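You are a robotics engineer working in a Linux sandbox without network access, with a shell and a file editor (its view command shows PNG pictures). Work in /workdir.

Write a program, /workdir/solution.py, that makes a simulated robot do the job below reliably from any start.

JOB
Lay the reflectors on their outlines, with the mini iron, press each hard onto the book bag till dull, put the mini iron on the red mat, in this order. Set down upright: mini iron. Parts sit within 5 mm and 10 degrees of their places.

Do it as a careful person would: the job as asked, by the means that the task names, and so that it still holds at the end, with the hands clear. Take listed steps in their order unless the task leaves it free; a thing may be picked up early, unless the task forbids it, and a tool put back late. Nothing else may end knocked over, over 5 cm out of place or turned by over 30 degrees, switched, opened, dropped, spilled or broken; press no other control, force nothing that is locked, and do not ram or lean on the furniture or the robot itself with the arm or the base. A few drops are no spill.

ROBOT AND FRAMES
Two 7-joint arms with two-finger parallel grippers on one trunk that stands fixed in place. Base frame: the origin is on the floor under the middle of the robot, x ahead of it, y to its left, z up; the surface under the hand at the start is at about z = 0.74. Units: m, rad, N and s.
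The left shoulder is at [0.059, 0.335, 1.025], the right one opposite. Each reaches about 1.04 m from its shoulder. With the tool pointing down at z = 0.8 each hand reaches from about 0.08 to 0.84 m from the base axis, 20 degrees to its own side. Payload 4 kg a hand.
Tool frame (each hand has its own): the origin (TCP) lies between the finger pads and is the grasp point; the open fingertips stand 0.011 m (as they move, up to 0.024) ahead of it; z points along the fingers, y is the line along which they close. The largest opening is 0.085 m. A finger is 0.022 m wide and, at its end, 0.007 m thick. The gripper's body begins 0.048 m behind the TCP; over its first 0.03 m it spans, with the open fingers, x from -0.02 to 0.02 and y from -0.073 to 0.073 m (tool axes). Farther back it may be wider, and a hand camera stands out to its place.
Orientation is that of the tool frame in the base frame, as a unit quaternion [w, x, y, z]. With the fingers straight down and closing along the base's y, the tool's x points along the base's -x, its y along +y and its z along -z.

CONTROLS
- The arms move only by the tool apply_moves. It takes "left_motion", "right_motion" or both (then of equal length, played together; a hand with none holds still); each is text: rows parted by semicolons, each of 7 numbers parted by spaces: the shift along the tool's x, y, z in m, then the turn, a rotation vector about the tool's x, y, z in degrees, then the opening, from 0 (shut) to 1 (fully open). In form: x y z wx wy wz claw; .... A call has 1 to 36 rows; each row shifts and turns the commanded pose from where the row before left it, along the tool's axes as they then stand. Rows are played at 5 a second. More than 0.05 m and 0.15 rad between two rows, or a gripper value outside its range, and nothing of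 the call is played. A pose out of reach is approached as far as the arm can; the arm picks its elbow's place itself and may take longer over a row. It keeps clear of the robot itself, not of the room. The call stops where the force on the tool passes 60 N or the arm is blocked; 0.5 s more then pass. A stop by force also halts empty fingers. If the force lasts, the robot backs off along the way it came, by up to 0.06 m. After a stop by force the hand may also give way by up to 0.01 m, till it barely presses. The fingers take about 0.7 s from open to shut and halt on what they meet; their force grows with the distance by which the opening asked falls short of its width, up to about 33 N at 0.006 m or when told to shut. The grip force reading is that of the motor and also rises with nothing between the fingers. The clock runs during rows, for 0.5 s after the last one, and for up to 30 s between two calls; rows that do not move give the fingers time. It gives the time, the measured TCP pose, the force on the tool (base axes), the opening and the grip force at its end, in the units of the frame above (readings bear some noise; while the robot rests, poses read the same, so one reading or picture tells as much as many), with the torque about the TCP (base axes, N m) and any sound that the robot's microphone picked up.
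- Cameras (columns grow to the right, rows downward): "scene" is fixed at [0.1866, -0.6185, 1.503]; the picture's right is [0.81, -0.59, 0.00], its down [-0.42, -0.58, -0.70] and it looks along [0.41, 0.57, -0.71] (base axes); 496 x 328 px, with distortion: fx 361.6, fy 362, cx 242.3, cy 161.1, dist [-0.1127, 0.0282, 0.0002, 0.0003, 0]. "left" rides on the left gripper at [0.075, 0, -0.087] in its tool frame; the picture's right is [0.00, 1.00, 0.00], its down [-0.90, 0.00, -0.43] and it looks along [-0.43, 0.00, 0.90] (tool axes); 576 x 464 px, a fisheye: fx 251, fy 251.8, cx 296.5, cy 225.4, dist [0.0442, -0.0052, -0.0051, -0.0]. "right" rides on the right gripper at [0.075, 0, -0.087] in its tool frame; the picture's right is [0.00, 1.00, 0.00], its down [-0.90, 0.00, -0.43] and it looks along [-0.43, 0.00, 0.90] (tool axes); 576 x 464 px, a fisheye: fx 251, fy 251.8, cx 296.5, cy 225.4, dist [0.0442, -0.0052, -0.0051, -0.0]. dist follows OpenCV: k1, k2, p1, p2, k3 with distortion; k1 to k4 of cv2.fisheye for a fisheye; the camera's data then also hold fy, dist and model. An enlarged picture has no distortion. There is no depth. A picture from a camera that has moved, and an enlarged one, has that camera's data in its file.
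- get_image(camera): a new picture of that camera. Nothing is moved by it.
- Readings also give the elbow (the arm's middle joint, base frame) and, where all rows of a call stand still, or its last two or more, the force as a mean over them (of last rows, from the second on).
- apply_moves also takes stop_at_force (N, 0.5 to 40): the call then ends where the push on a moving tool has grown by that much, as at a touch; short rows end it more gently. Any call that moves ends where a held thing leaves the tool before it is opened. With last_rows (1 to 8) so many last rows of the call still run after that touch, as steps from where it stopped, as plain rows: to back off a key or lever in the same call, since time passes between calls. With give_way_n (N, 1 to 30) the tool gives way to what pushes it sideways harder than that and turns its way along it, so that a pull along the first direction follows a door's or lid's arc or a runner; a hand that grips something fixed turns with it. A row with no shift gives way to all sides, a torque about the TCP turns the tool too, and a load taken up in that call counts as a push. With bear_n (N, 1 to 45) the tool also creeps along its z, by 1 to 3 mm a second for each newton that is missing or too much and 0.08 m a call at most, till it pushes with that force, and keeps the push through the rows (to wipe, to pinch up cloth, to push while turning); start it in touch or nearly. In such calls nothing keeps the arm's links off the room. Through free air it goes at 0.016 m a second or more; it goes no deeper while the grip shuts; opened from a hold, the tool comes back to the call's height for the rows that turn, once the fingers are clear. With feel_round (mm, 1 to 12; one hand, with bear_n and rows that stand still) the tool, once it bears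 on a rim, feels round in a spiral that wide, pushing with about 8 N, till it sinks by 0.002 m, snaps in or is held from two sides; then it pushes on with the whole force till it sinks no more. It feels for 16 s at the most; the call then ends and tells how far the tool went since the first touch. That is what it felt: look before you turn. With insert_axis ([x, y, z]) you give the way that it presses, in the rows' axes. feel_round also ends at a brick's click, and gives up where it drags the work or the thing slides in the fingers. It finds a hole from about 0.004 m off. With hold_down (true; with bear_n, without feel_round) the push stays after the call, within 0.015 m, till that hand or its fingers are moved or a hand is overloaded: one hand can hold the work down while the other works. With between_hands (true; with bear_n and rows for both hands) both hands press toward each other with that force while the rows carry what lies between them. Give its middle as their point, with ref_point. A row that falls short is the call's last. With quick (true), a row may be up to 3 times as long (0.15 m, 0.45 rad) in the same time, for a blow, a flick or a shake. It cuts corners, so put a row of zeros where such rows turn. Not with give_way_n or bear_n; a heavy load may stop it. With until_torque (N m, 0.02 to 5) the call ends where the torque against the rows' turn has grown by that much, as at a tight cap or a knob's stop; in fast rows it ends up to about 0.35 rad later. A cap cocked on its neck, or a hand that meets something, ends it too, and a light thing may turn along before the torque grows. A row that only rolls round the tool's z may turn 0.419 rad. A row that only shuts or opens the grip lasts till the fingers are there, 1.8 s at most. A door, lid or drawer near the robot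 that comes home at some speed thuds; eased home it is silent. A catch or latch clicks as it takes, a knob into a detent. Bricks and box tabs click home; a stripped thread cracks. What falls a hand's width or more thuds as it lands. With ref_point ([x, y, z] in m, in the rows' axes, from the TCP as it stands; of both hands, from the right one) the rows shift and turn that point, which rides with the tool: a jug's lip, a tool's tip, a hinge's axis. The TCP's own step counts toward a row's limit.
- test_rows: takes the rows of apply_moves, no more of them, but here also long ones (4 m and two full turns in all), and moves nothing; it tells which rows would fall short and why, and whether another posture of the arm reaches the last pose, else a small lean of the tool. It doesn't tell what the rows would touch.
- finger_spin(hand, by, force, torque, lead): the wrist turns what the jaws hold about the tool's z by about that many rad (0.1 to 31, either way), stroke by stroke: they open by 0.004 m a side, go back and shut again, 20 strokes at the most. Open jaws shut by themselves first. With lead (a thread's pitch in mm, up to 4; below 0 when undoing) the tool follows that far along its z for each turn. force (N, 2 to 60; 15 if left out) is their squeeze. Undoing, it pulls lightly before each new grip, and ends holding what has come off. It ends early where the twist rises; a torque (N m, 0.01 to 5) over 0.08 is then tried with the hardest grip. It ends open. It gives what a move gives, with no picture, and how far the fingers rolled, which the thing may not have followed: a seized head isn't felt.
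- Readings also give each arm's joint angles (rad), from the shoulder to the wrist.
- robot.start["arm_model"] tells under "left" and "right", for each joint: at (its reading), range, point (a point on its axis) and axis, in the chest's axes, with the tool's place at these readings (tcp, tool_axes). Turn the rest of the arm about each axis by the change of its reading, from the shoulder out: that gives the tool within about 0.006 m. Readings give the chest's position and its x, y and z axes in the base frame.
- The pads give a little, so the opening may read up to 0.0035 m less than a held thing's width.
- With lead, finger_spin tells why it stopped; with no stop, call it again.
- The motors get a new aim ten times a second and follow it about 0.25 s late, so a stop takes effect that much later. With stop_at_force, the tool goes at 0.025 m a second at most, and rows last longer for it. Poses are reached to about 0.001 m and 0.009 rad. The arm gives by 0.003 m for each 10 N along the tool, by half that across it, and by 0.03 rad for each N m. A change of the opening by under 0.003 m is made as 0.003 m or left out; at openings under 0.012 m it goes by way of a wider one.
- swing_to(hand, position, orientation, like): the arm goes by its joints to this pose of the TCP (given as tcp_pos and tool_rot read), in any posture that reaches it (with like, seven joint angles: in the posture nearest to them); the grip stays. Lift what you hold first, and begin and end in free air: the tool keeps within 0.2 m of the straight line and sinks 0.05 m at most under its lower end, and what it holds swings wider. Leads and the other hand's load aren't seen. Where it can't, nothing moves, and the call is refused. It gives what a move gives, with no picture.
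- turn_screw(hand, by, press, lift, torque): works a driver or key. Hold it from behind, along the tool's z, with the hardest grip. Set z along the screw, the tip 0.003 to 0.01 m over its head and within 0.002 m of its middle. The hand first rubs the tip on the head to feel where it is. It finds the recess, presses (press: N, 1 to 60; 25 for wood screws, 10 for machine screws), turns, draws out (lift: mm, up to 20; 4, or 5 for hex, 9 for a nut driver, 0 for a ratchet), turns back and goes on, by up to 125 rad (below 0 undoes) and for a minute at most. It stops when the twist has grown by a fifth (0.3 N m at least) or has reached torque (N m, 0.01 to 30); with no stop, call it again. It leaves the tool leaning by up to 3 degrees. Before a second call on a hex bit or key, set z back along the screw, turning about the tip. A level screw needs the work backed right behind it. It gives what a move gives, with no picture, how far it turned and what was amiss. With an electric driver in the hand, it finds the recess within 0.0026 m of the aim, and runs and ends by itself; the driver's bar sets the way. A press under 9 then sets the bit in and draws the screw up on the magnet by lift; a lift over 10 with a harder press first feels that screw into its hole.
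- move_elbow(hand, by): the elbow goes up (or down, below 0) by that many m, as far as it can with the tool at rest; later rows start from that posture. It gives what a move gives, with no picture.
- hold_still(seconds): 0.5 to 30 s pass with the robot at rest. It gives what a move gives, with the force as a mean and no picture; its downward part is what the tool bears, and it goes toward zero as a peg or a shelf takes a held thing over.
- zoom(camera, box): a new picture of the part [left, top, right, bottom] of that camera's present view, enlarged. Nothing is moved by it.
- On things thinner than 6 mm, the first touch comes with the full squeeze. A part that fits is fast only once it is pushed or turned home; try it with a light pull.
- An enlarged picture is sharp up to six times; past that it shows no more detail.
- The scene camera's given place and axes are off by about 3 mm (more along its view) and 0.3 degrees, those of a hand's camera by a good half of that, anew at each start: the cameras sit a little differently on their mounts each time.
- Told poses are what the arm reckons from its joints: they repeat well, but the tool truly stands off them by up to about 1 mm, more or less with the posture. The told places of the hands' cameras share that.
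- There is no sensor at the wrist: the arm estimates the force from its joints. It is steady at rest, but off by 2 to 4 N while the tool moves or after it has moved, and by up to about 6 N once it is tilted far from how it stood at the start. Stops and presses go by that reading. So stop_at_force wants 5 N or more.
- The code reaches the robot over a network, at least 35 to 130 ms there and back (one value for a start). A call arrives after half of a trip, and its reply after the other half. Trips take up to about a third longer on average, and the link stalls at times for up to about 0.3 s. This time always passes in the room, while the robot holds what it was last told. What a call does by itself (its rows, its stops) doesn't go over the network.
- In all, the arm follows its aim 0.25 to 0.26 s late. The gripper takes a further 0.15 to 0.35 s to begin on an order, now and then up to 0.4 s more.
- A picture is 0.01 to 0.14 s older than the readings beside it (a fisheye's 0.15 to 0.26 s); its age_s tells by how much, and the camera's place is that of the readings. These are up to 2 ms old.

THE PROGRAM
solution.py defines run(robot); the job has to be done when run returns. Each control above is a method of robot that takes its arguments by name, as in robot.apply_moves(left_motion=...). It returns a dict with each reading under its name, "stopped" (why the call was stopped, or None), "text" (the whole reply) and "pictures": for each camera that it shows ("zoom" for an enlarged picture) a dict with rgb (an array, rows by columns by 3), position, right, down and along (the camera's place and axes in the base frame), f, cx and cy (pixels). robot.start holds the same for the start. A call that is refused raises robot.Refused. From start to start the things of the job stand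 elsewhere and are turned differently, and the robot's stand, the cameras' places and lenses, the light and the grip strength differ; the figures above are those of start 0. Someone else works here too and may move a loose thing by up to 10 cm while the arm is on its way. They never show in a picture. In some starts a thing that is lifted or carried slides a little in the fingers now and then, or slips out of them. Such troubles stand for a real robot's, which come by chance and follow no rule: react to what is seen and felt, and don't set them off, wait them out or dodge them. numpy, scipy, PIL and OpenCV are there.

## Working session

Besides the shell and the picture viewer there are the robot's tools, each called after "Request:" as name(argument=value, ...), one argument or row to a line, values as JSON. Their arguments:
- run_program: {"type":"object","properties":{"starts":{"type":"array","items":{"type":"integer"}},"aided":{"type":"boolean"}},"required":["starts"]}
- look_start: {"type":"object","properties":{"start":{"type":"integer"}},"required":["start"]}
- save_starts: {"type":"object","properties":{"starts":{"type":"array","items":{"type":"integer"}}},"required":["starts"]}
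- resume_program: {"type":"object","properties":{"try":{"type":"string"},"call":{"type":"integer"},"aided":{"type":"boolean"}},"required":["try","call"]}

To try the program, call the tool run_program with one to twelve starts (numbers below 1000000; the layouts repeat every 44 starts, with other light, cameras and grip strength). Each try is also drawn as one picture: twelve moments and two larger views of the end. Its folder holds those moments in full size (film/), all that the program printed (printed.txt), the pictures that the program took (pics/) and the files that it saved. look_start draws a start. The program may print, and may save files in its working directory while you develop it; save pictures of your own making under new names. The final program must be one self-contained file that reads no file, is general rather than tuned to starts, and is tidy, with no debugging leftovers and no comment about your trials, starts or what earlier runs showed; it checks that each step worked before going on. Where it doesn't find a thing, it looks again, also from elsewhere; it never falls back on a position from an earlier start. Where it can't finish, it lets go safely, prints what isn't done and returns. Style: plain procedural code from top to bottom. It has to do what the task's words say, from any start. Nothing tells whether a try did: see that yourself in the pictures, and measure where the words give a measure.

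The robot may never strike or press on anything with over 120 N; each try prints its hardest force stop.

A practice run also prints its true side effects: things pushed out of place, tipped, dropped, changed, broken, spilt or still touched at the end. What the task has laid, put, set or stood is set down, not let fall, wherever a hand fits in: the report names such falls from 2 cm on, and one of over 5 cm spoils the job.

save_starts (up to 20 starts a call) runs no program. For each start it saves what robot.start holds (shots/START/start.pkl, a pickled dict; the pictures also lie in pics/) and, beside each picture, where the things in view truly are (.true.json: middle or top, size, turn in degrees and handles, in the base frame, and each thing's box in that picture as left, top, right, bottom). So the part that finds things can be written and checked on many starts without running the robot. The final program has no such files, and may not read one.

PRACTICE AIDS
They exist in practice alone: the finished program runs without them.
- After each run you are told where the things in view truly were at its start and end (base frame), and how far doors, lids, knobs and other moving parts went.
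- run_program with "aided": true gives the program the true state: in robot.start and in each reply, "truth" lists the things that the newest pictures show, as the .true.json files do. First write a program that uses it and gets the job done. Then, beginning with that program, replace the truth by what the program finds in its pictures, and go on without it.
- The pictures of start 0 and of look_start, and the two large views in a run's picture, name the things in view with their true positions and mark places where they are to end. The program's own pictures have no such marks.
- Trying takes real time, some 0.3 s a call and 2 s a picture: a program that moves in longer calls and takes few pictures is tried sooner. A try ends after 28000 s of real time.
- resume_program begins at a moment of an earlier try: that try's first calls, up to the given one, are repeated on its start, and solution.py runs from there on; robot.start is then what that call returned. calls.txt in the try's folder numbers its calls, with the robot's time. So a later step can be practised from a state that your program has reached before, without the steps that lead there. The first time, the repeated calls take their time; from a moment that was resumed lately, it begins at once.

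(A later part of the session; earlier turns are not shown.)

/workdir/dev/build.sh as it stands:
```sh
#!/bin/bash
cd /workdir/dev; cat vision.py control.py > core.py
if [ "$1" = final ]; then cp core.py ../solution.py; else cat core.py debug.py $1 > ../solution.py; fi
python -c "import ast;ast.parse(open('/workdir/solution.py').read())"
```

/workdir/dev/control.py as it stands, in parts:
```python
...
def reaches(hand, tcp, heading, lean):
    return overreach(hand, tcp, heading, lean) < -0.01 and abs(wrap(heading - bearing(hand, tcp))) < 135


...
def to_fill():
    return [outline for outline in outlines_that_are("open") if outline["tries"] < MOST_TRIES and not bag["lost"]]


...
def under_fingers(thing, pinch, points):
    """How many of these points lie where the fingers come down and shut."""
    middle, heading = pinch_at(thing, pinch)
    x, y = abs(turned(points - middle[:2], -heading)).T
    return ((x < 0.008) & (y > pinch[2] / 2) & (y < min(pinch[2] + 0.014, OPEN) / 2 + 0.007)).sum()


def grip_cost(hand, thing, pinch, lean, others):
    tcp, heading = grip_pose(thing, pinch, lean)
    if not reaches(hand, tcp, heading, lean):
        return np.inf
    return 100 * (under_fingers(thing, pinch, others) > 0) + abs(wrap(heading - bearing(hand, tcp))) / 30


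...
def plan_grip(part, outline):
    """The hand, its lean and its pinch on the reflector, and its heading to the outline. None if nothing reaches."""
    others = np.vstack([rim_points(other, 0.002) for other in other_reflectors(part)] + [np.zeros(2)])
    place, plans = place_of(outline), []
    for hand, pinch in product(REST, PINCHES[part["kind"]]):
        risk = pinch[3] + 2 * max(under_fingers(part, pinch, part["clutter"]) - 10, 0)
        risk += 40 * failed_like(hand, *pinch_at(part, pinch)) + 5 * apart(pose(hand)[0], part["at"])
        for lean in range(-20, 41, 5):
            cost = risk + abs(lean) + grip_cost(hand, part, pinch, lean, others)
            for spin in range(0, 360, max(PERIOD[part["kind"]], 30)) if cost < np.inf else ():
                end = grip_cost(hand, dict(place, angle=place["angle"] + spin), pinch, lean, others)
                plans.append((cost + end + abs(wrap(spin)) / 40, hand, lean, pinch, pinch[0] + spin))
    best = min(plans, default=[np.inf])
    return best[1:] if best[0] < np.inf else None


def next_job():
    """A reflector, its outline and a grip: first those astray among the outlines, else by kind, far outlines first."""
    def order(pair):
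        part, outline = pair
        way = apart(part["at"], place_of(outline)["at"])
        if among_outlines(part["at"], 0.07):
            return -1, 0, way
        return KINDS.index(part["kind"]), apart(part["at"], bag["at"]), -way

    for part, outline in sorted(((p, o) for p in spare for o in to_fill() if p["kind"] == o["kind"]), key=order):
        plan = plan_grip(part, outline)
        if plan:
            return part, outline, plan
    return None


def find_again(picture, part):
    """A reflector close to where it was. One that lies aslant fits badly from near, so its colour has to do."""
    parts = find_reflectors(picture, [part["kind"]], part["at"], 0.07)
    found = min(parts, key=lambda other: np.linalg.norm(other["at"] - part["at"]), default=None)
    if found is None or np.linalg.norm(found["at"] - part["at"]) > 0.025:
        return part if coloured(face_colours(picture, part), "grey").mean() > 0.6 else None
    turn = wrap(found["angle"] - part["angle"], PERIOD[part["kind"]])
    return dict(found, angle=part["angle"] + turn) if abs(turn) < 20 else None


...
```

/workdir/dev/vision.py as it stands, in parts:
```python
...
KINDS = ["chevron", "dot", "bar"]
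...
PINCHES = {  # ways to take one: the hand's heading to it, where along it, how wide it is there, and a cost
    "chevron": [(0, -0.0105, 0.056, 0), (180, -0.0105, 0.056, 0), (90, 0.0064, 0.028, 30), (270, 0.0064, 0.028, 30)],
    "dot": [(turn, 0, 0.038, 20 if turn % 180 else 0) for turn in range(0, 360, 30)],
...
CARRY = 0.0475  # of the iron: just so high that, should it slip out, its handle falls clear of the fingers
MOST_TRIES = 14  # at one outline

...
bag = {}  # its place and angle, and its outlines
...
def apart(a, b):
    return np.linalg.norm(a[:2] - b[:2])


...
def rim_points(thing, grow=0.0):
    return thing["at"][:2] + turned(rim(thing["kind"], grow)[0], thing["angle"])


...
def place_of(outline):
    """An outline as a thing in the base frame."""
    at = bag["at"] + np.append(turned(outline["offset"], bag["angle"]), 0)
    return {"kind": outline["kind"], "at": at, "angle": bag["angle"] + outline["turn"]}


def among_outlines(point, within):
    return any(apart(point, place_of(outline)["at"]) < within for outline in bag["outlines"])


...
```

```bash
cd /workdir/dev && python - <<'EOF'
def rep(a,b):
    global s
    assert s.count(a)==1,(a,s.count(a))
    s=s.replace(a,b)
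s=open('vision.py').read()
rep('(90, 0.0064, 0.028, 30), (270, 0.0064, 0.028, 30)]','(90, 0.0064, 0.028, 100), (270, 0.0064, 0.028, 100)]')
rep('MOST_TRIES = 14  # at one outline','HARD = 100  # cost from which a grip counts as blocked or doubtful\nMOST_TRIES = 24  # at one outline')
open('vision.py','w').write(s)
s=open('control.py').read()
rep('return 100 * (under_fingers(','return HARD * (under_fingers(')
rep('''    """The hand, its lean and its pinch on the reflector, and its heading to the outline. None if nothing reaches."""
    others = np.vstack([rim_points(other, 0.002) for''','''    """The cost of the best grip, its hand, lean and pinch on the reflector, and its heading to the outline."""
    others = np.vstack([rim_points(other, 0.004) for''')
rep('''    best = min(plans, default=[np.inf])
    return best[1:] if best[0] < np.inf else None
''','''    return min(plans, default=[np.inf])
''')
a=s.index('def next_job():'); b=s.index('def find_again(')
s=s[:a]+'''def easiest_job(pairs):
    """The first of these reflectors that has a free grip for its outline, else the least hard one."""
    best, least = None, np.inf
    for part, outline in pairs:
        cost, *plan = plan_grip(part, outline)
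        if cost < HARD:
            return part, outline, plan
        if cost < least:
            best, least = (part, outline, plan), cost
    return best


def next_job():
    """A reflector, its outline and a grip: first those astray among the outlines, else by kind, far outlines first."""
    pairs = [(part, outline) for part in spare for outline in to_fill() if part["kind"] == outline["kind"]]
    pairs.sort(key=lambda pair: apart(pair[0]["at"], place_of(pair[1])["at"]))
    astray = [pair for pair in pairs if among_outlines(pair[0]["at"], 0.07)]
    in_turn = sorted(pairs[::-1], key=lambda pair: (KINDS.index(pair[0]["kind"]), apart(pair[0]["at"], bag["at"])))
    return easiest_job(astray) or easiest_job(in_turn)


'''+s[b:]
open('control.py','w').write(s)
EOF
./build.sh inj4.py
```

```text
(no output)
```

Request:
run_program(
  starts=[77,80,59,83,84,85,86,87],
  aided=true,
)

```text
start 77: the program ran to its end; ended at 1073 s after 500 calls; force stops 0; side effects: none; picture: runs/025_start77/film.png
truly, at the start (base frame, m): book bag middle [0.604, -0.03, 0.756], turned -90.0 degrees; reflective chevron middle [0.607, 0.333, 0.757], turned -90.0 degrees; reflective chevron middle [0.607, 0.265, 0.757], turned -90.0 degrees; reflective chevron middle [0.607, 0.197, 0.757], turned -90.0 degrees; reflective dot middle [0.522, 0.31, 0.757], turned -90.0 degrees; reflective dot middle [0.522, 0.22, 0.757], turned -90.0 degrees; reflective bar middle [0.697, 0.333, 0.757], turned -90.0 degrees; reflective bar middle [0.697, 0.265, 0.757], turned -90.0 degrees; reflective bar middle [0.697, 0.197, 0.757], turned -90.0 degrees; mini iron middle [0.591, -0.32, 0.792], turned 0.0 degrees; red mat top [0.587, -0.32, 0.754], turned 0.0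 degrees; mini iron slider middle [0.631, -0.32, 0.792], slid to 0.011 (shut 0.0, open 0.011); red mat middle [0.587, -0.32, 0.751], turned 0.0 degrees; reflector board middle [0.607, -0.03, 0.748], turned -90.0 degrees; reflector leaflet middle [0.874, -0.03, 0.873], turned -90.0 degrees
truly, at the end (base frame, m): book bag middle [0.606, -0.028, 0.756], turned -90.0 degrees; reflective chevron middle [0.62, 0.027, 0.766], turned -89.0 degrees; reflective chevron middle [0.62, -0.029, 0.766], turned -90.0 degrees; reflective chevron middle [0.62, -0.083, 0.766], turned -90.0 degrees; reflective dot middle [0.619, 0.088, 0.766], turned -30.0 degrees; reflective dot middle [0.62, -0.143, 0.766], turned -99.0 degrees; reflective bar middle [0.539, -0.028, 0.766], turned 0.0 degrees; reflective bar middle [0.54, 0.068, 0.766], turned -1.0 degrees; reflective bar middle [0.539, -0.122, 0.766], turned 179.0 degrees; mini iron middle [0.588, -0.32, 0.792], turned 0.0 degrees; red mat top [0.587, -0.32, 0.754], turned 0.0 degrees; mini iron slider middle [0.629, -0.32, 0.792], slid to 0.011 (shut 0.0, open 0.011); red mat middle [0.587, -0.32, 0.751], turned 0.0 degrees
truly, parts that move: mini iron slider slides from 0 (shut) to 11 (open) mm: 11 at the start, 11 to 11 on the way, 11 at the end
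All reflectors are pressed on, and the iron is on its mat.

start 80: the program ran to its end; ended at 1115 s after 534 calls; force stops 1, the hardest at 60 N; side effects: none; picture: runs/025_start80/film.png
truly, at the start (base frame, m): book bag middle [0.604, -0.03, 0.756], turned -90.0 degrees; reflective chevron middle [0.607, 0.333, 0.757], turned -90.0 degrees; reflective chevron middle [0.607, 0.265, 0.757], turned -90.0 degrees; reflective chevron middle [0.607, 0.197, 0.757], turned -90.0 degrees; reflective dot middle [0.522, 0.31, 0.757], turned -90.0 degrees; reflective dot middle [0.522, 0.22, 0.757], turned -90.0 degrees; reflective bar middle [0.697, 0.333, 0.757], turned -90.0 degrees; reflective bar middle [0.697, 0.265, 0.757], turned -90.0 degrees; reflective bar middle [0.697, 0.197, 0.757], turned -90.0 degrees; mini iron middle [0.591, -0.32, 0.792], turned 0.0 degrees; red mat top [0.587, -0.32, 0.754], turned 0.0 degrees; mini iron slider middle [0.631, -0.32, 0.792], slid to 0.011 (shut 0.0, open 0.011); red mat middle [0.587, -0.32, 0.751], turned 0.0 degrees; reflector board middle [0.607, -0.03, 0.748], turned -90.0 degrees
truly, at the end (base frame, m): book bag middle [0.607, -0.028, 0.756], turned -90.0 degrees; reflective chevron middle [0.62, -0.03, 0.766], turned -90.0 degrees; reflective chevron middle [0.621, 0.028, 0.766], turned -90.0 degrees; reflective chevron middle [0.621, -0.083, 0.766], turned -90.0 degrees; reflective dot middle [0.619, 0.086, 0.766], turned 20.0 degrees; reflective dot middle [0.619, -0.143, 0.766], turned -100.0 degrees; reflective bar middle [0.541, 0.067, 0.766], turned 0.0 degrees; reflective bar middle [0.54, -0.122, 0.766], turned 180.0 degrees; reflective bar middle [0.54, -0.027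, 0.766], turned 179.0 degrees; mini iron middle [0.588, -0.319, 0.792], turned 0.0 degrees; red mat top [0.588, -0.32, 0.754], turned 0.0 degrees; mini iron slider middle [0.628, -0.319, 0.792], slid to 0.011 (shut 0.0, open 0.011); red mat middle [0.588, -0.32, 0.751], turned 0.0 degrees
truly, parts that move: mini iron slider slides from 0 (shut) to 11 (open) mm: 11 at the start, 11 to 11 on the way, 11 at the end
All reflectors are pressed on, and the iron is on its mat.

start 59: the program ran to its end; ended at 809 s after 399 calls; force stops 0; side effects: none; picture: runs/025_start59/film.png
truly, at the start (base frame, m): book bag middle [0.604, -0.03, 0.756], turned -90.0 degrees; reflective chevron middle [0.607, 0.333, 0.757], turned -90.0 degrees; reflective chevron middle [0.607, 0.265, 0.757], turned -90.0 degrees; reflective chevron middle [0.607, 0.197, 0.757], turned -90.0 degrees; reflective dot middle [0.522, 0.31, 0.757], turned -90.0 degrees; reflective dot middle [0.522, 0.22, 0.757], turned -90.0 degrees; reflective bar middle [0.697, 0.333, 0.757], turned -90.0 degrees; reflective bar middle [0.697, 0.265, 0.757], turned -90.0 degrees; reflective bar middle [0.697, 0.197, 0.757], turned -90.0 degrees; mini iron middle [0.591, -0.32, 0.792], turned 0.0 degrees; red mat top [0.587, -0.32, 0.754], turned 0.0 degrees; mini iron slider middle [0.631, -0.32, 0.792], slid to 0.011 (shut 0.0, open 0.011); red mat middle [0.587, -0.32, 0.751], turned 0.0 degrees; reflector board middle [0.607, -0.03, 0.748], turned -90.0 degrees
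truly, at the end (base frame, m): book bag middle [0.607, -0.028, 0.756], turned -90.0 degrees; reflective chevron middle [0.62, 0.026, 0.766], turned -90.0 degrees; reflective chevron middle [0.62, -0.084, 0.766], turned -90.0 degrees; reflective chevron middle [0.619, -0.029, 0.766], turned -90.0 degrees; reflective dot middle [0.62, 0.087, 0.766], turned -30.0 degrees; reflective dot middle [0.62, -0.143, 0.766], turned -23.0 degrees; reflective bar middle [0.539, 0.066, 0.766], turned 0.0 degrees; reflective bar middle [0.54, -0.031, 0.766], turned 0.0 degrees; reflective bar middle [0.54, -0.123, 0.766], turned 180.0 degrees; mini iron middle [0.588, -0.318, 0.792], turned 0.0 degrees; red mat top [0.588, -0.32, 0.754], turned 0.0 degrees; mini iron slider middle [0.629, -0.318, 0.792], slid to 0.011 (shut 0.0, open 0.011); red mat middle [0.588, -0.32, 0.751], turned 0.0 degrees
truly, parts that move: mini iron slider slides from 0 (shut) to 11 (open) mm: 11 at the start, 11 to 11 on the way, 11 at the end
All reflectors are pressed on, and the iron is on its mat.

start 83: the program ran to its end; ended at 717 s after 376 calls; force stops 0; side effects: none; picture: runs/025_start83/film.png
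truly, at the start (base frame, m): book bag middle [0.604, -0.03, 0.756], turned -90.0 degrees; reflective chevron middle [0.607, 0.333, 0.757], turned -90.0 degrees; reflective chevron middle [0.607, 0.265, 0.757], turned -90.0 degrees; reflective chevron middle [0.607, 0.197, 0.757], turned -90.0 degrees; reflective dot middle [0.522, 0.31, 0.757], turned -90.0 degrees; reflective dot middle [0.522, 0.22, 0.757], turned -90.0 degrees; reflective bar middle [0.697, 0.333, 0.757], turned -90.0 degrees; reflective bar middle [0.697, 0.265, 0.757], turned -90.0 degrees; reflective bar middle [0.697, 0.197, 0.757], turned -90.0 degrees; mini iron middle [0.591, -0.32, 0.792], turned 0.0 degrees; red mat top [0.587, -0.32, 0.754], turned 0.0 degrees; mini iron slider middle [0.631, -0.32, 0.792], slid to 0.011 (shut 0.0, open 0.011); red mat middle [0.587, -0.32, 0.751], turned 0.0 degrees; reflector board middle [0.607, -0.03, 0.748], turned -90.0 degrees
truly, at the end (base frame, m): book bag middle [0.606, -0.028, 0.756], turned -90.0 degrees; reflective chevron middle [0.618, -0.085, 0.766], turned -90.0 degrees; reflective chevron middle [0.619, 0.025, 0.766], turned -91.0 degrees; reflective chevron middle [0.619, -0.029, 0.766], turned -90.0 degrees; reflective dot middle [0.619, 0.086, 0.766], turned -30.0 degrees; reflective dot middle [0.618, -0.144, 0.766], turned -30.0 degrees; reflective bar middle [0.54, -0.028, 0.766], turned 1.0 degrees; reflective bar middle [0.54, 0.067, 0.766], turned -1.0 degrees; reflective bar middle [0.54, -0.123, 0.766], turned 180.0 degrees; mini iron middle [0.589, -0.32, 0.792], turned 0.0 degrees; red mat top [0.588, -0.32, 0.754], turned 0.0 degrees; mini iron slider middle [0.629, -0.32, 0.792], slid to 0.011 (shut 0.0, open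 0.011); red mat middle [0.588, -0.32, 0.751], turned 0.0 degrees
truly, parts that move: mini iron slider slides from 0 (shut) to 11 (open) mm: 11 at the start, 11 to 11 on the way, 11 at the end
All reflectors are pressed on, and the iron is on its mat.

start 84: the program ran to its end; ended at 1189 s after 592 calls; force stops 1, the hardest at 60 N; side effects: none; picture: runs/025_start84/film.png
truly, at the start (base frame, m): book bag middle [0.604, -0.03, 0.756], turned -90.0 degrees; reflective chevron middle [0.607, 0.333, 0.757], turned -90.0 degrees; reflective chevron middle [0.607, 0.265, 0.757], turned -90.0 degrees; reflective chevron middle [0.607, 0.197, 0.757], turned -90.0 degrees; reflective dot middle [0.522, 0.31, 0.757], turned -90.0 degrees; reflective dot middle [0.522, 0.22, 0.757], turned -90.0 degrees; reflective bar middle [0.697, 0.333, 0.757], turned -90.0 degrees; reflective bar middle [0.697, 0.265, 0.757], turned -90.0 degrees; reflective bar middle [0.697, 0.197, 0.757], turned -90.0 degrees; mini iron middle [0.591, -0.32, 0.792], turned 0.0 degrees; red mat top [0.587, -0.32, 0.754], turned 0.0 degrees; mini iron slider middle [0.631, -0.32, 0.792], slid to 0.011 (shut 0.0, open 0.011); red mat middle [0.587, -0.32, 0.751], turned 0.0 degrees; reflector board middle [0.607, -0.03, 0.748], turned -90.0 degrees
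truly, at the end (base frame, m): book bag middle [0.607, -0.032, 0.756], turned -90.0 degrees; reflective chevron middle [0.62, 0.025, 0.766], turned -91.0 degrees; reflective chevron middle [0.62, -0.085, 0.766], turned -90.0 degrees; reflective chevron middle [0.62, -0.033, 0.766], turned -90.0 degrees; reflective dot middle [0.619, 0.084, 0.766], turned -35.0 degrees; reflective dot middle [0.621, -0.148, 0.766], turned -60.0 degrees; reflective bar middle [0.541, 0.064, 0.766], turned 0.0 degrees; reflective bar middle [0.54, -0.129, 0.766], turned -1.0 degrees; reflective bar middle [0.542, -0.032, 0.766], turned 0.0 degrees; mini iron middle [0.59, -0.32, 0.792], turned -1.0 degrees; red mat top [0.588, -0.32, 0.754], turned 0.0 degrees; mini iron slider middle [0.63, -0.32, 0.792], slid to 0.011 (shut 0.0, open 0.011); red mat middle [0.588, -0.32, 0.751], turned 0.0 degrees
truly, parts that move: mini iron slider slides from 0 (shut) to 11 (open) mm: 11 at the start, 11 to 11 on the way, 11 at the end
All reflectors are pressed on, and the iron is on its mat.

start 85: the program ran to its end; ended at 852 s after 430 calls; force stops 0; side effects: none; picture: runs/025_start85/film.png
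truly, at the start (base frame, m): book bag middle [0.604, -0.03, 0.756], turned -90.0 degrees; reflective chevron middle [0.607, 0.333, 0.757], turned -90.0 degrees; reflective chevron middle [0.607, 0.265, 0.757], turned -90.0 degrees; reflective chevron middle [0.607, 0.197, 0.757], turned -90.0 degrees; reflective dot middle [0.522, 0.31, 0.757], turned -90.0 degrees; reflective dot middle [0.522, 0.22, 0.757], turned -90.0 degrees; reflective bar middle [0.697, 0.333, 0.757], turned -90.0 degrees; reflective bar middle [0.697, 0.265, 0.757], turned -90.0 degrees; reflective bar middle [0.697, 0.197, 0.757], turned -90.0 degrees; mini iron middle [0.591, -0.32, 0.792], turned 0.0 degrees; red mat top [0.587, -0.32, 0.754], turned 0.0 degrees; mini iron slider middle [0.631, -0.32, 0.792], slid to 0.011 (shut 0.0, open 0.011); red mat middle [0.587, -0.32, 0.751], turned 0.0 degrees; reflector board middle [0.607, -0.03, 0.748], turned -90.0 degrees; reflector leaflet middle [0.874, -0.03, 0.873], turned -90.0 degrees
truly, at the end (base frame, m): book bag middle [0.607, -0.028, 0.756], turned -90.0 degrees; reflective chevron middle [0.622, -0.03, 0.766], turned -90.0 degrees; reflective chevron middle [0.617, 0.029, 0.766], turned -90.0 degrees; reflective chevron middle [0.62, -0.084, 0.766], turned -90.0 degrees; reflective dot middle [0.62, 0.086, 0.766], turned -30.0 degrees; reflective dot middle [0.62, -0.144, 0.766], turned -53.0 degrees; reflective bar middle [0.541, 0.067, 0.766], turned 0.0 degrees; reflective bar middle [0.542, -0.028, 0.766], turned 1.0 degrees; reflective bar middle [0.54, -0.121, 0.766], turned 179.0 degrees; mini iron middle [0.588, -0.319, 0.792], turned 0.0 degrees; red mat top [0.588, -0.319, 0.754], turned 0.0 degrees; mini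 iron slider middle [0.628, -0.319, 0.792], slid to 0.011 (shut 0.0, open 0.011); red mat middle [0.588, -0.319, 0.751], turned 0.0 degrees
truly, parts that move: mini iron slider slides from 0 (shut) to 11 (open) mm: 11 at the start, 11 to 11 on the way, 11 at the end
All reflectors are pressed on, and the iron is on its mat.

start 86: the program ran to its end; ended at 917 s after 430 calls; force stops 1, the hardest at 60 N; side effects: none; picture: runs/025_start86/film.png
truly, at the start (base frame, m): book bag middle [0.604, -0.03, 0.756], turned -90.0 degrees; reflective chevron middle [0.607, 0.333, 0.757], turned -90.0 degrees; reflective chevron middle [0.607, 0.265, 0.757], turned -90.0 degrees; reflective chevron middle [0.607, 0.197, 0.757], turned -90.0 degrees; reflective dot middle [0.522, 0.31, 0.757], turned -90.0 degrees; reflective dot middle [0.522, 0.22, 0.757], turned -90.0 degrees; reflective bar middle [0.697, 0.333, 0.757], turned -90.0 degrees; reflective bar middle [0.697, 0.265, 0.757], turned -90.0 degrees; reflective bar middle [0.697, 0.197, 0.757], turned -90.0 degrees; mini iron middle [0.591, -0.32, 0.792], turned 0.0 degrees; red mat top [0.587, -0.32, 0.754], turned 0.0 degrees; mini iron slider middle [0.631, -0.32, 0.792], slid to 0.011 (shut 0.0, open 0.011); reflector board middle [0.607, -0.03, 0.748], turned -90.0 degrees; red mat middle [0.587, -0.32, 0.751], turned 0.0 degrees; reflector leaflet middle [0.874, -0.03, 0.873], turned -90.0 degrees
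truly, at the end (base frame, m): book bag middle [0.606, -0.028, 0.756], turned -90.0 degrees; reflective chevron middle [0.618, -0.028, 0.766], turned -90.0 degrees; reflective chevron middle [0.617, -0.083, 0.766], turned -95.0 degrees; reflective chevron middle [0.619, 0.026, 0.766], turned -90.0 degrees; reflective dot middle [0.619, 0.087, 0.766], turned -30.0 degrees; reflective dot middle [0.62, -0.144, 0.766], turned -60.0 degrees; reflective bar middle [0.54, 0.066, 0.766], turned 0.0 degrees; reflective bar middle [0.539, -0.028, 0.766], turned 0.0 degrees; reflective bar middle [0.538, -0.124, 0.766], turned 179.0 degrees; mini iron middle [0.588, -0.32, 0.792], turned 0.0 degrees; red mat top [0.588, -0.319, 0.754], turned 0.0 degrees; mini iron slider middle [0.628, -0.32, 0.792], slid to 0.011 (shut 0.0, open 0.011); red mat middle [0.588, -0.319, 0.751], turned 0.0 degrees
truly, parts that move: mini iron slider slides from 0 (shut) to 11 (open) mm: 11 at the start, 11 to 11 on the way, 11 at the end
All reflectors are pressed on, and the iron is on its mat.

start 87: the program ran to its end; ended at 1386 s after 642 calls; force stops 0; side effects: none; picture: runs/025_start87/film.png
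truly, at the start (base frame, m): book bag middle [0.604, -0.03, 0.756], turned -90.0 degrees; reflective chevron middle [0.607, 0.333, 0.757], turned -90.0 degrees; reflective chevron middle [0.607, 0.265, 0.757], turned -90.0 degrees; reflective chevron middle [0.607, 0.197, 0.757], turned -90.0 degrees; reflective dot middle [0.522, 0.31, 0.757], turned -90.0 degrees; reflective dot middle [0.522, 0.22, 0.757], turned -90.0 degrees; reflective bar middle [0.697, 0.333, 0.757], turned -90.0 degrees; reflective bar middle [0.697, 0.265, 0.757], turned -90.0 degrees; reflective bar middle [0.697, 0.197, 0.757], turned -90.0 degrees; mini iron middle [0.591, -0.32, 0.792], turned 0.0 degrees; red mat top [0.587, -0.32, 0.754], turned 0.0 degrees; mini iron slider middle [0.631, -0.32, 0.792], slid to 0.011 (shut 0.0, open 0.011); reflector board middle [0.607, -0.03, 0.748], turned -90.0 degrees; red mat middle [0.587, -0.32, 0.751], turned 0.0 degrees
truly, at the end (base frame, m): book bag middle [0.607, -0.028, 0.756], turned -90.0 degrees; reflective chevron middle [0.621, -0.028, 0.766], turned -91.0 degrees; reflective chevron middle [0.619, 0.028, 0.766], turned -89.0 degrees; reflective chevron middle [0.621, -0.08, 0.766], turned -90.0 degrees; reflective dot middle [0.621, 0.087, 0.766], turned -30.0 degrees; reflective dot middle [0.619, -0.143, 0.766], turned -30.0 degrees; reflective bar middle [0.542, 0.067, 0.766], turned 0.0 degrees; reflective bar middle [0.541, -0.122, 0.766], turned 0.0 degrees; reflective bar middle [0.539, -0.03, 0.766], turned -177.0 degrees; mini iron middle [0.589, -0.319, 0.792], turned 0.0 degrees; red mat top [0.588, -0.319, 0.754], turned 0.0 degrees; mini iron slider middle [0.629, -0.319, 0.792], slid to 0.011 (shut 0.0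, open 0.011); red mat middle [0.588, -0.319, 0.751], turned 0.0 degrees
truly, parts that move: mini iron slider slides from 0 (shut) to 11 (open) mm: 11 at the start, 11 to 11 on the way, 11 at the end
All reflectors are pressed on, and the iron is on its mat.
```

```bash
cd /workdir/dev && cat build.sh && ./build.sh final && wc /workdir/solution.py && awk 'length>120' /workdir/solution.py | wc -l && sed -n 1,420p /workdir/solution.py
```

```text
#!/bin/bash
cd /workdir/dev; cat vision.py control.py > core.py
if [ "$1" = final ]; then cp core.py ../solution.py; else cat core.py debug.py $1 > ../solution.py; fi
python -c "import ast;ast.parse(open('/workdir/solution.py').read())"
 1150  6765 52771 /workdir/solution.py
0
"""Lay the reflectors on the book bag's outlines, iron them on, and put the iron on the red mat.

Lengths are in metres and angles in degrees. A hand's attitude is its heading (the direction of the
camera side of the gripper) and its lean (how far the fingers point that way from straight down).
"""

from itertools import product

import cv2
import numpy as np
from scipy.spatial.transform import Rotation

UP = np.array([0.0, 0.0, 1.0])
TABLE = 0.74
OPEN = 0.085
SHOULDER = {"left": np.array([0.06, 0.332, 1.025]), "right": np.array([0.06, -0.332, 1.025])}
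REST = {"left": np.array([0.42, 0.38, 0.98]), "right": np.array([0.42, -0.38, 0.98])}
INWARD = {"left": -90, "right": 90}
OTHER = {"left": "right", "right": "left"}
POSTURE = [-0.5, 0.3, -0.4, 1.6, 0.2, 1.2, 1.3]  # elbow up, wrist far from its stops

# Shapes seen from above, counter-clockwise. The iron's origin lies under the middle of its handle.
SHAPES = {
    "chevron": [(0.0205, 0), (-0.0005, 0.028), (-0.0205, 0.028), (0.0005, 0), (-0.0205, -0.028), (-0.0005, -0.028)],
    "dot": [(0.019 * np.cos(a), 0.019 * np.sin(a)) for a in np.radians(np.arange(0, 360, 9))],
    "bar": [(0.04, 0.016), (-0.04, 0.016), (-0.04, -0.016), (0.04, -0.016)],
    "iron": [(0.0805, 0), (0.0565, 0.0186), (0.0365, 0.0273), (0.0165, 0.032), (-0.008, 0.0337), (-0.041, 0.0315),
             (-0.041, -0.0315), (-0.008, -0.0337), (0.0165, -0.032), (0.0365, -0.0273), (0.0565, -0.0186)],
    "mat": [(0.09, 0.06), (-0.09, 0.06), (-0.09, -0.06), (0.09, -0.06)],
}
KINDS = ["chevron", "dot", "bar"]
PERIOD = {"chevron": 360, "dot": 1, "bar": 180}  # turn after which a reflector looks the same
PINCHES = {  # ways to take one: the hand's heading to it, where along it, how wide it is there, and a cost
    "chevron": [(0, -0.0105, 0.056, 0), (180, -0.0105, 0.056, 0), (90, 0.0064, 0.028, 100), (270, 0.0064, 0.028, 100)],
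    "dot": [(turn, 0, 0.038, 20 if turn % 180 else 0) for turn in range(0, 360, 30)],
    "bar": [(0, -0.028, 0.032, 0), (180, 0.028, 0.032, 0), (0, 0, 0.032, 15), (180, 0, 0.032, 15),
            (0, 0.028, 0.032, 30), (180, -0.028, 0.032, 30), (90, 0, 0.08, 40), (270, 0, 0.08, 40)],
}
THICK = 0.0024  # of a reflector
LINE = 0.00265  # from a reflector's edge to the outer edge of its outline
BODY, HANDLE = 0.0315, 0.076  # tops of the iron's body and handle over its sole
HANDLE_WIDTH = 0.0275
AHEAD, MIDDLE = 0.008, 0.018  # from under the handle to where the sole presses, and to the sole's middle
CLEAR = 0.88  # height at which an empty hand travels
LOW = 0.014  # of the fingertips over the bag while they carry a reflector
CARRY = 0.0475  # of the iron: just so high that, should it slip out, its handle falls clear of the fingers
HARD = 100  # cost from which a grip counts as blocked or doubtful
MOST_TRIES = 24  # at one outline

now = {}  # the latest readings
cameras = {}  # per camera: colour gains, and the mount of a hand's camera
bag = {}  # its place and angle, and its outlines
spare = []  # reflectors seen that are not yet in an outline
failures = []  # hand, middle and heading of each grip that did not get its reflector laid
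iron, mat = {}, {}  # where they were last seen
grip = {}  # per hand: the opening asked
held = {}  # per hand that has taken a thing: how that sits in it


# ---------------------------------------------------------------- geometry

def unit(angle):
    return np.array([np.cos(np.radians(angle)), np.sin(np.radians(angle)), 0.0])


def wrap(angle, period=360):
    return (angle + period / 2) % period - period / 2


def turned(points, angle):
    c, s, _ = unit(angle)
    return np.asarray(points) @ np.array([[c, s], [-s, c]])


def apart(a, b):
    return np.linalg.norm(a[:2] - b[:2])


def at_height(point, z):
    return np.array([point[0], point[1], z])


def sighted_at(eye, point, z):
    """Where the line of sight through a point is at height z."""
    return eye + (point - eye) * (eye[2] - z) / (eye[2] - point[2])


def rim(kind, grow=0.0):
    """Points along a shape's edge, and the outward normals there."""
    corners = np.array(SHAPES[kind])
    points, normals = [], []
    for a, b in zip(corners, np.roll(corners, -1, 0)):
        length = np.linalg.norm(b - a)
        along = (b - a) / length
        normal = np.array([along[1], -along[0]])
        n = max(1, int(length / 0.003) - 1)
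        for s in length / 2 + 0.003 * (np.arange(n) - (n - 1) / 2):
            points.append(a + s * along + grow * normal)
            normals.append(normal)
    return np.array(points), np.array(normals)


def depth_in(kind, points):
    """How far each point lies inside a shape (below 0: outside)."""
    contour = np.float32(SHAPES[kind])
    return np.array([cv2.pointPolygonTest(contour, (float(x), float(y)), True) for x, y in points])


def depth_on(thing, points):
    return depth_in(thing["kind"], turned(points[:, :2] - thing["at"][:2], -thing["angle"]))


def rim_points(thing, grow=0.0):
    return thing["at"][:2] + turned(rim(thing["kind"], grow)[0], thing["angle"])


def face_points(thing):
    grid = np.mgrid[-0.039:0.04:0.003, -0.027:0.028:0.003].reshape(2, -1).T
    return thing["at"][:2] + turned(grid[depth_in(thing["kind"], grid) > 0.003], thing["angle"])


def place_of(outline):
    """An outline as a thing in the base frame."""
    at = bag["at"] + np.append(turned(outline["offset"], bag["angle"]), 0)
    return {"kind": outline["kind"], "at": at, "angle": bag["angle"] + outline["turn"]}


def among_outlines(point, within):
    return any(apart(point, place_of(outline)["at"]) < within for outline in bag["outlines"])


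# ---------------------------------------------------------------- pictures

def project(camera, points):
    d = points - camera["position"]
    x, y, z = d @ camera["right"], d @ camera["down"], d @ camera["along"]
    k = camera.get("dist")
    if camera.get("model") == "fisheye":
        r = np.hypot(x, y) + 1e-9
        a = np.arctan2(r, z)
        gain = a * (1 + k[0] * a ** 2 + k[1] * a ** 4 + k[2] * a ** 6 + k[3] * a ** 8) / r
    else:
        gain = 1 / np.maximum(z, 1e-3)
        if k is not None:
            r2 = np.minimum((x * x + y * y) * gain ** 2, 2)
            gain = gain * (1 + k[0] * r2 + k[1] * r2 ** 2)
    return camera["cx"] + camera["f"] * x * gain, camera["cy"] + camera.get("fy", camera["f"]) * y * gain


def grey_gains(rgb):
    """Channel gains that take the colour cast out of the lightest things in view."""
    pixels = rgb.reshape(-1, 3)
    light = pixels.min(1)
    grey = np.median(pixels[light >= np.percentile(light, 92)], axis=0)
    return np.float32(grey.mean() / grey)


def top_view(picture, centre, half, res):
    """The level square round centre as seen in the picture: rows along x, columns along y."""
    steps = np.arange(-half, half, res)
    u, v = project(picture, centre + np.stack(np.meshgrid(steps, steps, [0.0], indexing="ij"), -1)[:, :, 0])
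    rgb = cv2.remap(picture["rgb"], np.float32(u), np.float32(v), cv2.INTER_LINEAR, borderMode=cv2.BORDER_REPLICATE)
    rgb = cv2.GaussianBlur(rgb, (0, 0), max(0.5, 0.0003 / res)) + 1
    rows, cols = picture["rgb"].shape[:2]
    seen = np.float32((u > 1) & (u < cols - 2) & (v > 1) & (v < rows - 2))
    return {"rgb": rgb, "white": rgb.min(2), "seen": seen, "corner": centre[:2] - half, "res": res,
            "z": centre[2], "eye": np.array(picture["position"])}


def sample(view, image, points):
    cells = np.float32((points - view["corner"]) / view["res"]).reshape(len(points), -1, 2)
    values = cv2.remap(image, cells[..., 1].copy(), cells[..., 0].copy(), cv2.INTER_LINEAR)
    return values.reshape(points.shape[:-1] + image.shape[2:])


def disc(view, diameter):
    n = 2 * int(round(diameter / view["res"] / 2)) + 1
    return cv2.getStructuringElement(cv2.MORPH_ELLIPSE, (n, n))


def without_lines(view):
    return cv2.morphologyEx(view["white"], cv2.MORPH_OPEN, disc(view, 0.003))


def coloured(rgb, name):
    r, g, b = np.moveaxis(rgb, -1, 0)
    if name == "blue":
        return (b > 1.7 * r) & (b > 1.35 * g) & (b > 25)
    if name == "red":
        return (r > 2 * g) & (r > 2 * b) & (r > 35)
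    if name == "teal":
        return (g > 1.25 * r) & (b > 1.15 * r) & (b < 1.25 * g) & (g > 28)
    return (rgb.max(-1) < 1.3 * rgb.min(-1)) & (g > 40)


def blob(view, colour, least_area):
    """The rectangle round the largest patch of a colour."""
    mask = np.uint8(coloured(view["rgb"], colour) & (view["seen"] > 0))
    mask = cv2.morphologyEx(mask, cv2.MORPH_OPEN, np.ones((3, 3)))
    mask = cv2.morphologyEx(mask, cv2.MORPH_CLOSE, disc(view, 0.008))
    contours = cv2.findContours(mask, cv2.RETR_EXTERNAL, cv2.CHAIN_APPROX_SIMPLE)[0]
    contour = max(contours, key=cv2.contourArea, default=None)
    if contour is None or cv2.contourArea(contour) * view["res"] ** 2 < least_area:
        return None
    middle, size, angle = cv2.minAreaRect(contour[:, :, ::-1].copy())
    return {"at": np.append(view["corner"] + np.array(middle) * view["res"], view["z"]),
            "angle": angle if size[0] > size[1] else angle + 90}


def candidates(view, image, kind, edge):
    """Rough places and angles at which the image darkens outward all along the edge."""
    gx, gy = np.gradient(cv2.GaussianBlur(np.log(image), (0, 0), 0.8))
    size = np.hypot(gx, gy) + 1e-9
    pad = int(0.05 / view["res"])
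    maps = []
    for c, s, _ in map(unit, range(0, 360, 15)):
        strength = np.minimum(size / 0.03, 1) * np.maximum(-(gx * c + gy * s) / size, 0) ** 8 * view["seen"]
        maps.append(np.pad(cv2.dilate(np.float32(strength), np.ones((2, 2))), pad))
    rows, cols = image.shape
    best, best_angle = np.zeros_like(image), np.zeros_like(image)
    for angle in range(0, PERIOD[kind], 6):
        points, normals = turned(edge[0][::2], angle), turned(edge[1][::2], angle)
        ways = np.round(np.degrees(np.arctan2(normals[:, 1], normals[:, 0])) / 15).astype(int) % 24
        cells = np.round(points / view["res"]).astype(int) + pad
        score = sum(maps[way][i:i + rows, j:j + cols] for (i, j), way in zip(cells, ways)) / len(ways)
        best_angle[score > best] = angle
        best = np.maximum(best, score)
    peaks = np.argwhere((best == cv2.dilate(best, disc(view, 0.012))) & (best > 0.45))
    peaks = sorted(peaks, key=lambda p: -best[tuple(p)])[:10]
    return [(np.append(view["corner"] + p * view["res"], view["z"]), float(best_angle[tuple(p)])) for p in peaks]


def fit(view, image, edge, at, angle, reach=0.005, hold_height=0.01, hold_swell=1000):
    """Move an edge onto the nearby places where the image darkens outward.

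    Its apparent size gives its height; swell allows for the blur of thin lines. The two holds weigh,
    in edge points, against a change of these.
    """
    res, xy, scale, swell = view["res"], at[:2].copy(), 1.0, 0.0
    size = np.sqrt((edge[0] ** 2).sum(1).mean())
    gap = max(1, int(round(0.0012 / res)))
    holds = np.array([0.01, 0.01, 0.05, hold_height, hold_swell])
    for span in (reach, 0.7 * reach, 0.002, 0.0015, 0.001):
        normals = turned(edge[1], angle)
        arms = scale * turned(edge[0], angle) + swell * normals
        n = int(span / res) + 1
        offsets = res * (np.arange(2 * n + 1 + gap) - n - gap / 2)
        points = (xy + arms)[:, None] + offsets[None, :, None] * normals[:, None]
        profile = sample(view, image, points)
        drop = profile[:, :-gap] - profile[:, gap:]
        each, k = np.arange(len(arms)), drop.argmax(1)
        seen = sample(view, view["seen"], points).min(1) > 0.99
        found = seen & (drop[each, k] > 0.06 * profile[each, k]) & (k > 0) & (k < 2 * n)
        miss = (k - n) * res
        slopes = np.column_stack([normals, (arms[:, 0] * normals[:, 1] - arms[:, 1] * normals[:, 0]) / size,
                                  (arms * normals).sum(1) / size, np.ones(len(arms))])
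        pull = holds * [0, 0, 0, (scale - 1) * size, swell]
        weight = found / (1 + (miss / span) ** 2)
        for _ in range(5):
            weighted = slopes.T * weight
            step = np.linalg.solve(weighted @ slopes + np.diag(holds), weighted @ miss - pull)
            weight = found / (1 + ((miss - slopes @ step) / max(0.0004, span / 5)) ** 2) ** 2
        xy, angle = xy + step[:2], angle + np.degrees(step[2] / size)
        scale, swell = np.clip(scale + step[3] / size, 0.6, 1.6), swell + step[4]
    hits = found & (abs(miss - slopes @ step) < 0.0008)
    return {"at": view["eye"] + (np.append(xy, view["z"]) - view["eye"]) / scale, "angle": angle,
            "hits": hits, "match": hits.mean(), "outside": xy + arms + 0.003 * normals}


def seen_all_round(kind, hits, share):
    """True if a fit has hit this share of a shape's ends and of its sides."""
    ends = abs(rim(kind)[1][:, 0]) > 0.5
    return min(hits[ends].mean(), hits[~ends].mean()) > share


# ---------------------------------------------------------------- finding things in a picture

def face_colours(picture, thing):
    view = top_view(picture, thing["at"], 0.05, 0.001)
    return sample(view, view["rgb"], face_points(thing))


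def fit_reflector(picture, kind, at, angle):
    """Among the outlines a reflector's height is known, and its edge is told from their lines by being brighter."""
    on_bag = sighted_at(picture["position"], at, bag["at"][2] + THICK)
    if among_outlines(on_bag, 0.035):
        view = top_view(picture, on_bag, 0.055, 0.0003)
        part = fit(view, without_lines(view) ** 3, rim(kind), on_bag, angle, 0.006, 1000, 1)
    else:
        view = top_view(picture, at, 0.055, 0.0003)
        part = fit(view, without_lines(view), rim(kind), at, angle, 0.006)
    part.update(kind=kind, angle=bag["angle"] if kind == "dot" else part["angle"])
    real = part["match"] > 0.6 and abs(part["at"][2] - at[2]) < 0.035
    return part if real and coloured(face_colours(picture, part), "grey").mean() > 0.85 else None


def find_reflectors(picture, kinds, centre, half):
    """The reflectors round centre, other than those that sit in their outlines."""
    view = top_view(picture, centre, half, 0.0015)
    image = without_lines(view)
    fits = [fit_reflector(picture, kind, at, angle)
            for kind in kinds for at, angle in candidates(view, image, kind, rim(kind))]
    parts = []
    for part in sorted(filter(None, fits), key=lambda p: -p["match"]):
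        new = all((depth_on(other, face_points(part)) > 0).mean() < 0.6 for other in parts)
        if new and seen_all_round(part["kind"], part["hits"], 0.3):
            parts.append(part)
    filled = [place_of(o) for o in bag["outlines"] if o["state"] != "open"]
    return [p for p in parts if all(p["kind"] != f["kind"] or apart(p["at"], f["at"]) > 0.02 for f in filled)]


def clutter(picture, part):
    """Points on the edges of whatever lies round a reflector: rails, the bag's side, the board's."""
    view = top_view(picture, part["at"], 0.06, 0.001)
    steep = np.hypot(*np.gradient(np.log(view["rgb"][..., 1] + 30))) > 0.045
    points = view["corner"] + np.argwhere(steep) * view["res"]
    if among_outlines(part["at"], 0.035):
        return points[:0]
    return points[depth_on(part, points) < -0.0065]


def find_outlines(picture, centre):
    view = top_view(picture, centre, 0.19, 0.001)
    fits, outlines = [], []
    for kind in KINDS:
        for at, angle in candidates(view, view["white"], kind, rim(kind, LINE)):
            close = top_view(picture, at, 0.055, 0.0003)
            fits.append(dict(fit(close, close["white"], rim(kind, LINE), at, angle, 0.003, 1000, 0.01), kind=kind))
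    for outline in sorted(fits, key=lambda o: -o["match"]):
        new = all(apart(outline["at"], other["at"]) > 0.04 for other in outlines)
        if new and outline["match"] > 0.88 and coloured(face_colours(picture, outline), "blue").mean() > 0.9:
            outlines.append(outline)
    return outlines


def learn_bag(picture, near):
    """Note the bag's place and the outlines on it."""
    patch = blob(top_view(picture, near, 0.3, 0.002), "blue", 0.05)
    outlines = find_outlines(picture, patch["at"]) if patch else []
    if not outlines:
        return None
    view = top_view(picture, patch["at"], 0.19, 0.0004)
    heights = [fit(view, view["white"], rim("bar", LINE), o["at"], o["angle"], 0.002, 0.01, 0.01)["at"][2]
               for o in outlines if o["kind"] == "bar"]
    z = np.median(heights) if heights else near[2]
    bag.update(at=sighted_at(view["eye"], patch["at"], z), angle=patch["angle"], outlines=[], lost=False)
    bag["top"] = z + THICK + 0.005  # on the safe side, until the iron has felt it
    for o in outlines:
        offset = turned((sighted_at(view["eye"], o["at"], z) - bag["at"])[:2], -bag["angle"])
        turn = 0 if o["kind"] == "dot" else o["angle"] - bag["angle"]
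        bag["outlines"].append(dict(kind=o["kind"], offset=offset, turn=turn, state="open", tries=0, presses=0))
    return bag


def bag_view(picture, centre, half, held=None):
    """A top view of the bag, in which what a held reflector hides counts as unseen."""
    view = top_view(picture, at_height(centre, bag["at"][2]), half, 0.0004)
    if held:
        eye = view["eye"]
        shade = eye[:2] + (rim_points(held, 0.005) - eye[:2]) * (eye[2] - view["z"]) / (eye[2] - held["at"][2])
        cv2.fillPoly(view["seen"], [np.int32((shade - view["corner"])[:, ::-1] / view["res"])], 0)
    return view


def blue_at(view, points):
    return coloured(sample(view, view["rgb"], points), "blue") & (sample(view, view["seen"], points) > 0.99)


def follow_bag(picture, view):
    """Bring the bag's place up to date from the outlines in view. False if they are not found."""
    not_blue = np.minimum(view["rgb"][..., 0] / view["rgb"][..., 2], 0.75)
    image = cv2.morphologyEx(not_blue, cv2.MORPH_CLOSE, disc(view, 0.007))  # joins reflectors to their outlines
    rims = [(o, rim(o["kind"], LINE)) for o in bag["outlines"]]
    edge = (np.vstack([o["offset"] + turned(r[0], o["turn"]) for o, r in rims]),
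            np.vstack([turned(r[1], o["turn"]) for o, r in rims]))
    nudges = sorted(([x, y, 0] for x in (-0.007, 0, 0.007) for y in (-0.007, 0, 0.007)), key=np.linalg.norm)
    guesses = [(bag["at"] + nudge, bag["angle"]) for nudge in nudges]
    patch = blob(top_view(picture, bag["at"], 0.35, 0.002), "blue", 0.05)
    if patch:
        guesses += [(patch["at"], patch["angle"]), (patch["at"], patch["angle"] + 180)]
    for at, angle in guesses:
        found = fit(view, image, edge, at, angle, 0.006, 0.3, 10)
        on_bag = blue_at(view, found["outside"])
        normals = edge[1][found["hits"] & on_bag]
        both_ways = np.linalg.eigvalsh(normals.T @ normals)[0] > 15
        if both_ways and len(normals) > 0.7 * on_bag.sum() and abs(found["at"][2] - at[2]) < 0.012:
            bag.update(at=found["at"], angle=found["angle"])
            return True
    return False


def judge(picture, outline):
    """Note whether an outline is open, holds its reflector ("laid") or holds it dull, if the picture shows that."""
    place = place_of(outline)
    view = top_view(picture, place["at"], 0.055, 0.001)
    face = sample(view, view["rgb"], face_points(place))
    around = sample(view, view["rgb"], rim_points(place, 0.007))
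    bare, covered, cloth = coloured(face, "blue"), coloured(face, "grey"), around[coloured(around, "blue")]
    if sample(view, view["seen"], face_points(place)).min() < 0.99 or len(cloth) < 10 or (bare | covered).mean() < 0.6:
        return
    outline["bare"] = bare.mean() > 0.02
    if outline["presses"] and covered.mean() > 0.5 and np.median(face[covered].min(1)) < np.median(cloth[:, 2]):
        outline["state"] = "dull"
        return
    part = fit_reflector(picture, place["kind"], place["at"] + THICK * UP, place["angle"])
    inside = (part and not outline["bare"] and apart(part["at"], place["at"]) < 0.0033
              and abs(wrap(part["angle"] - place["angle"], PERIOD[place["kind"]])) < 6)
    outline["state"] = "laid" if inside else "open"


def find_iron(picture, near):
    """The point of the sole under the handle's middle, and the way that the nose points."""
    handle = blob(top_view(picture, near + HANDLE * UP, 0.2, 0.001), "teal", 0.0012)
    if handle is None:
        return None
    view = top_view(picture, at_height(handle["at"], near[2] + BODY), 0.1, 0.0005)
    fits = [fit(view, view["white"], rim("iron"), handle["at"], handle["angle"] + flip, 0.008) for flip in (0, 180)]
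    body = max(fits, key=lambda found: found["match"])
    if body["match"] < 0.45 or abs(body["at"][2] - view["z"]) > 0.035:
        return None
```

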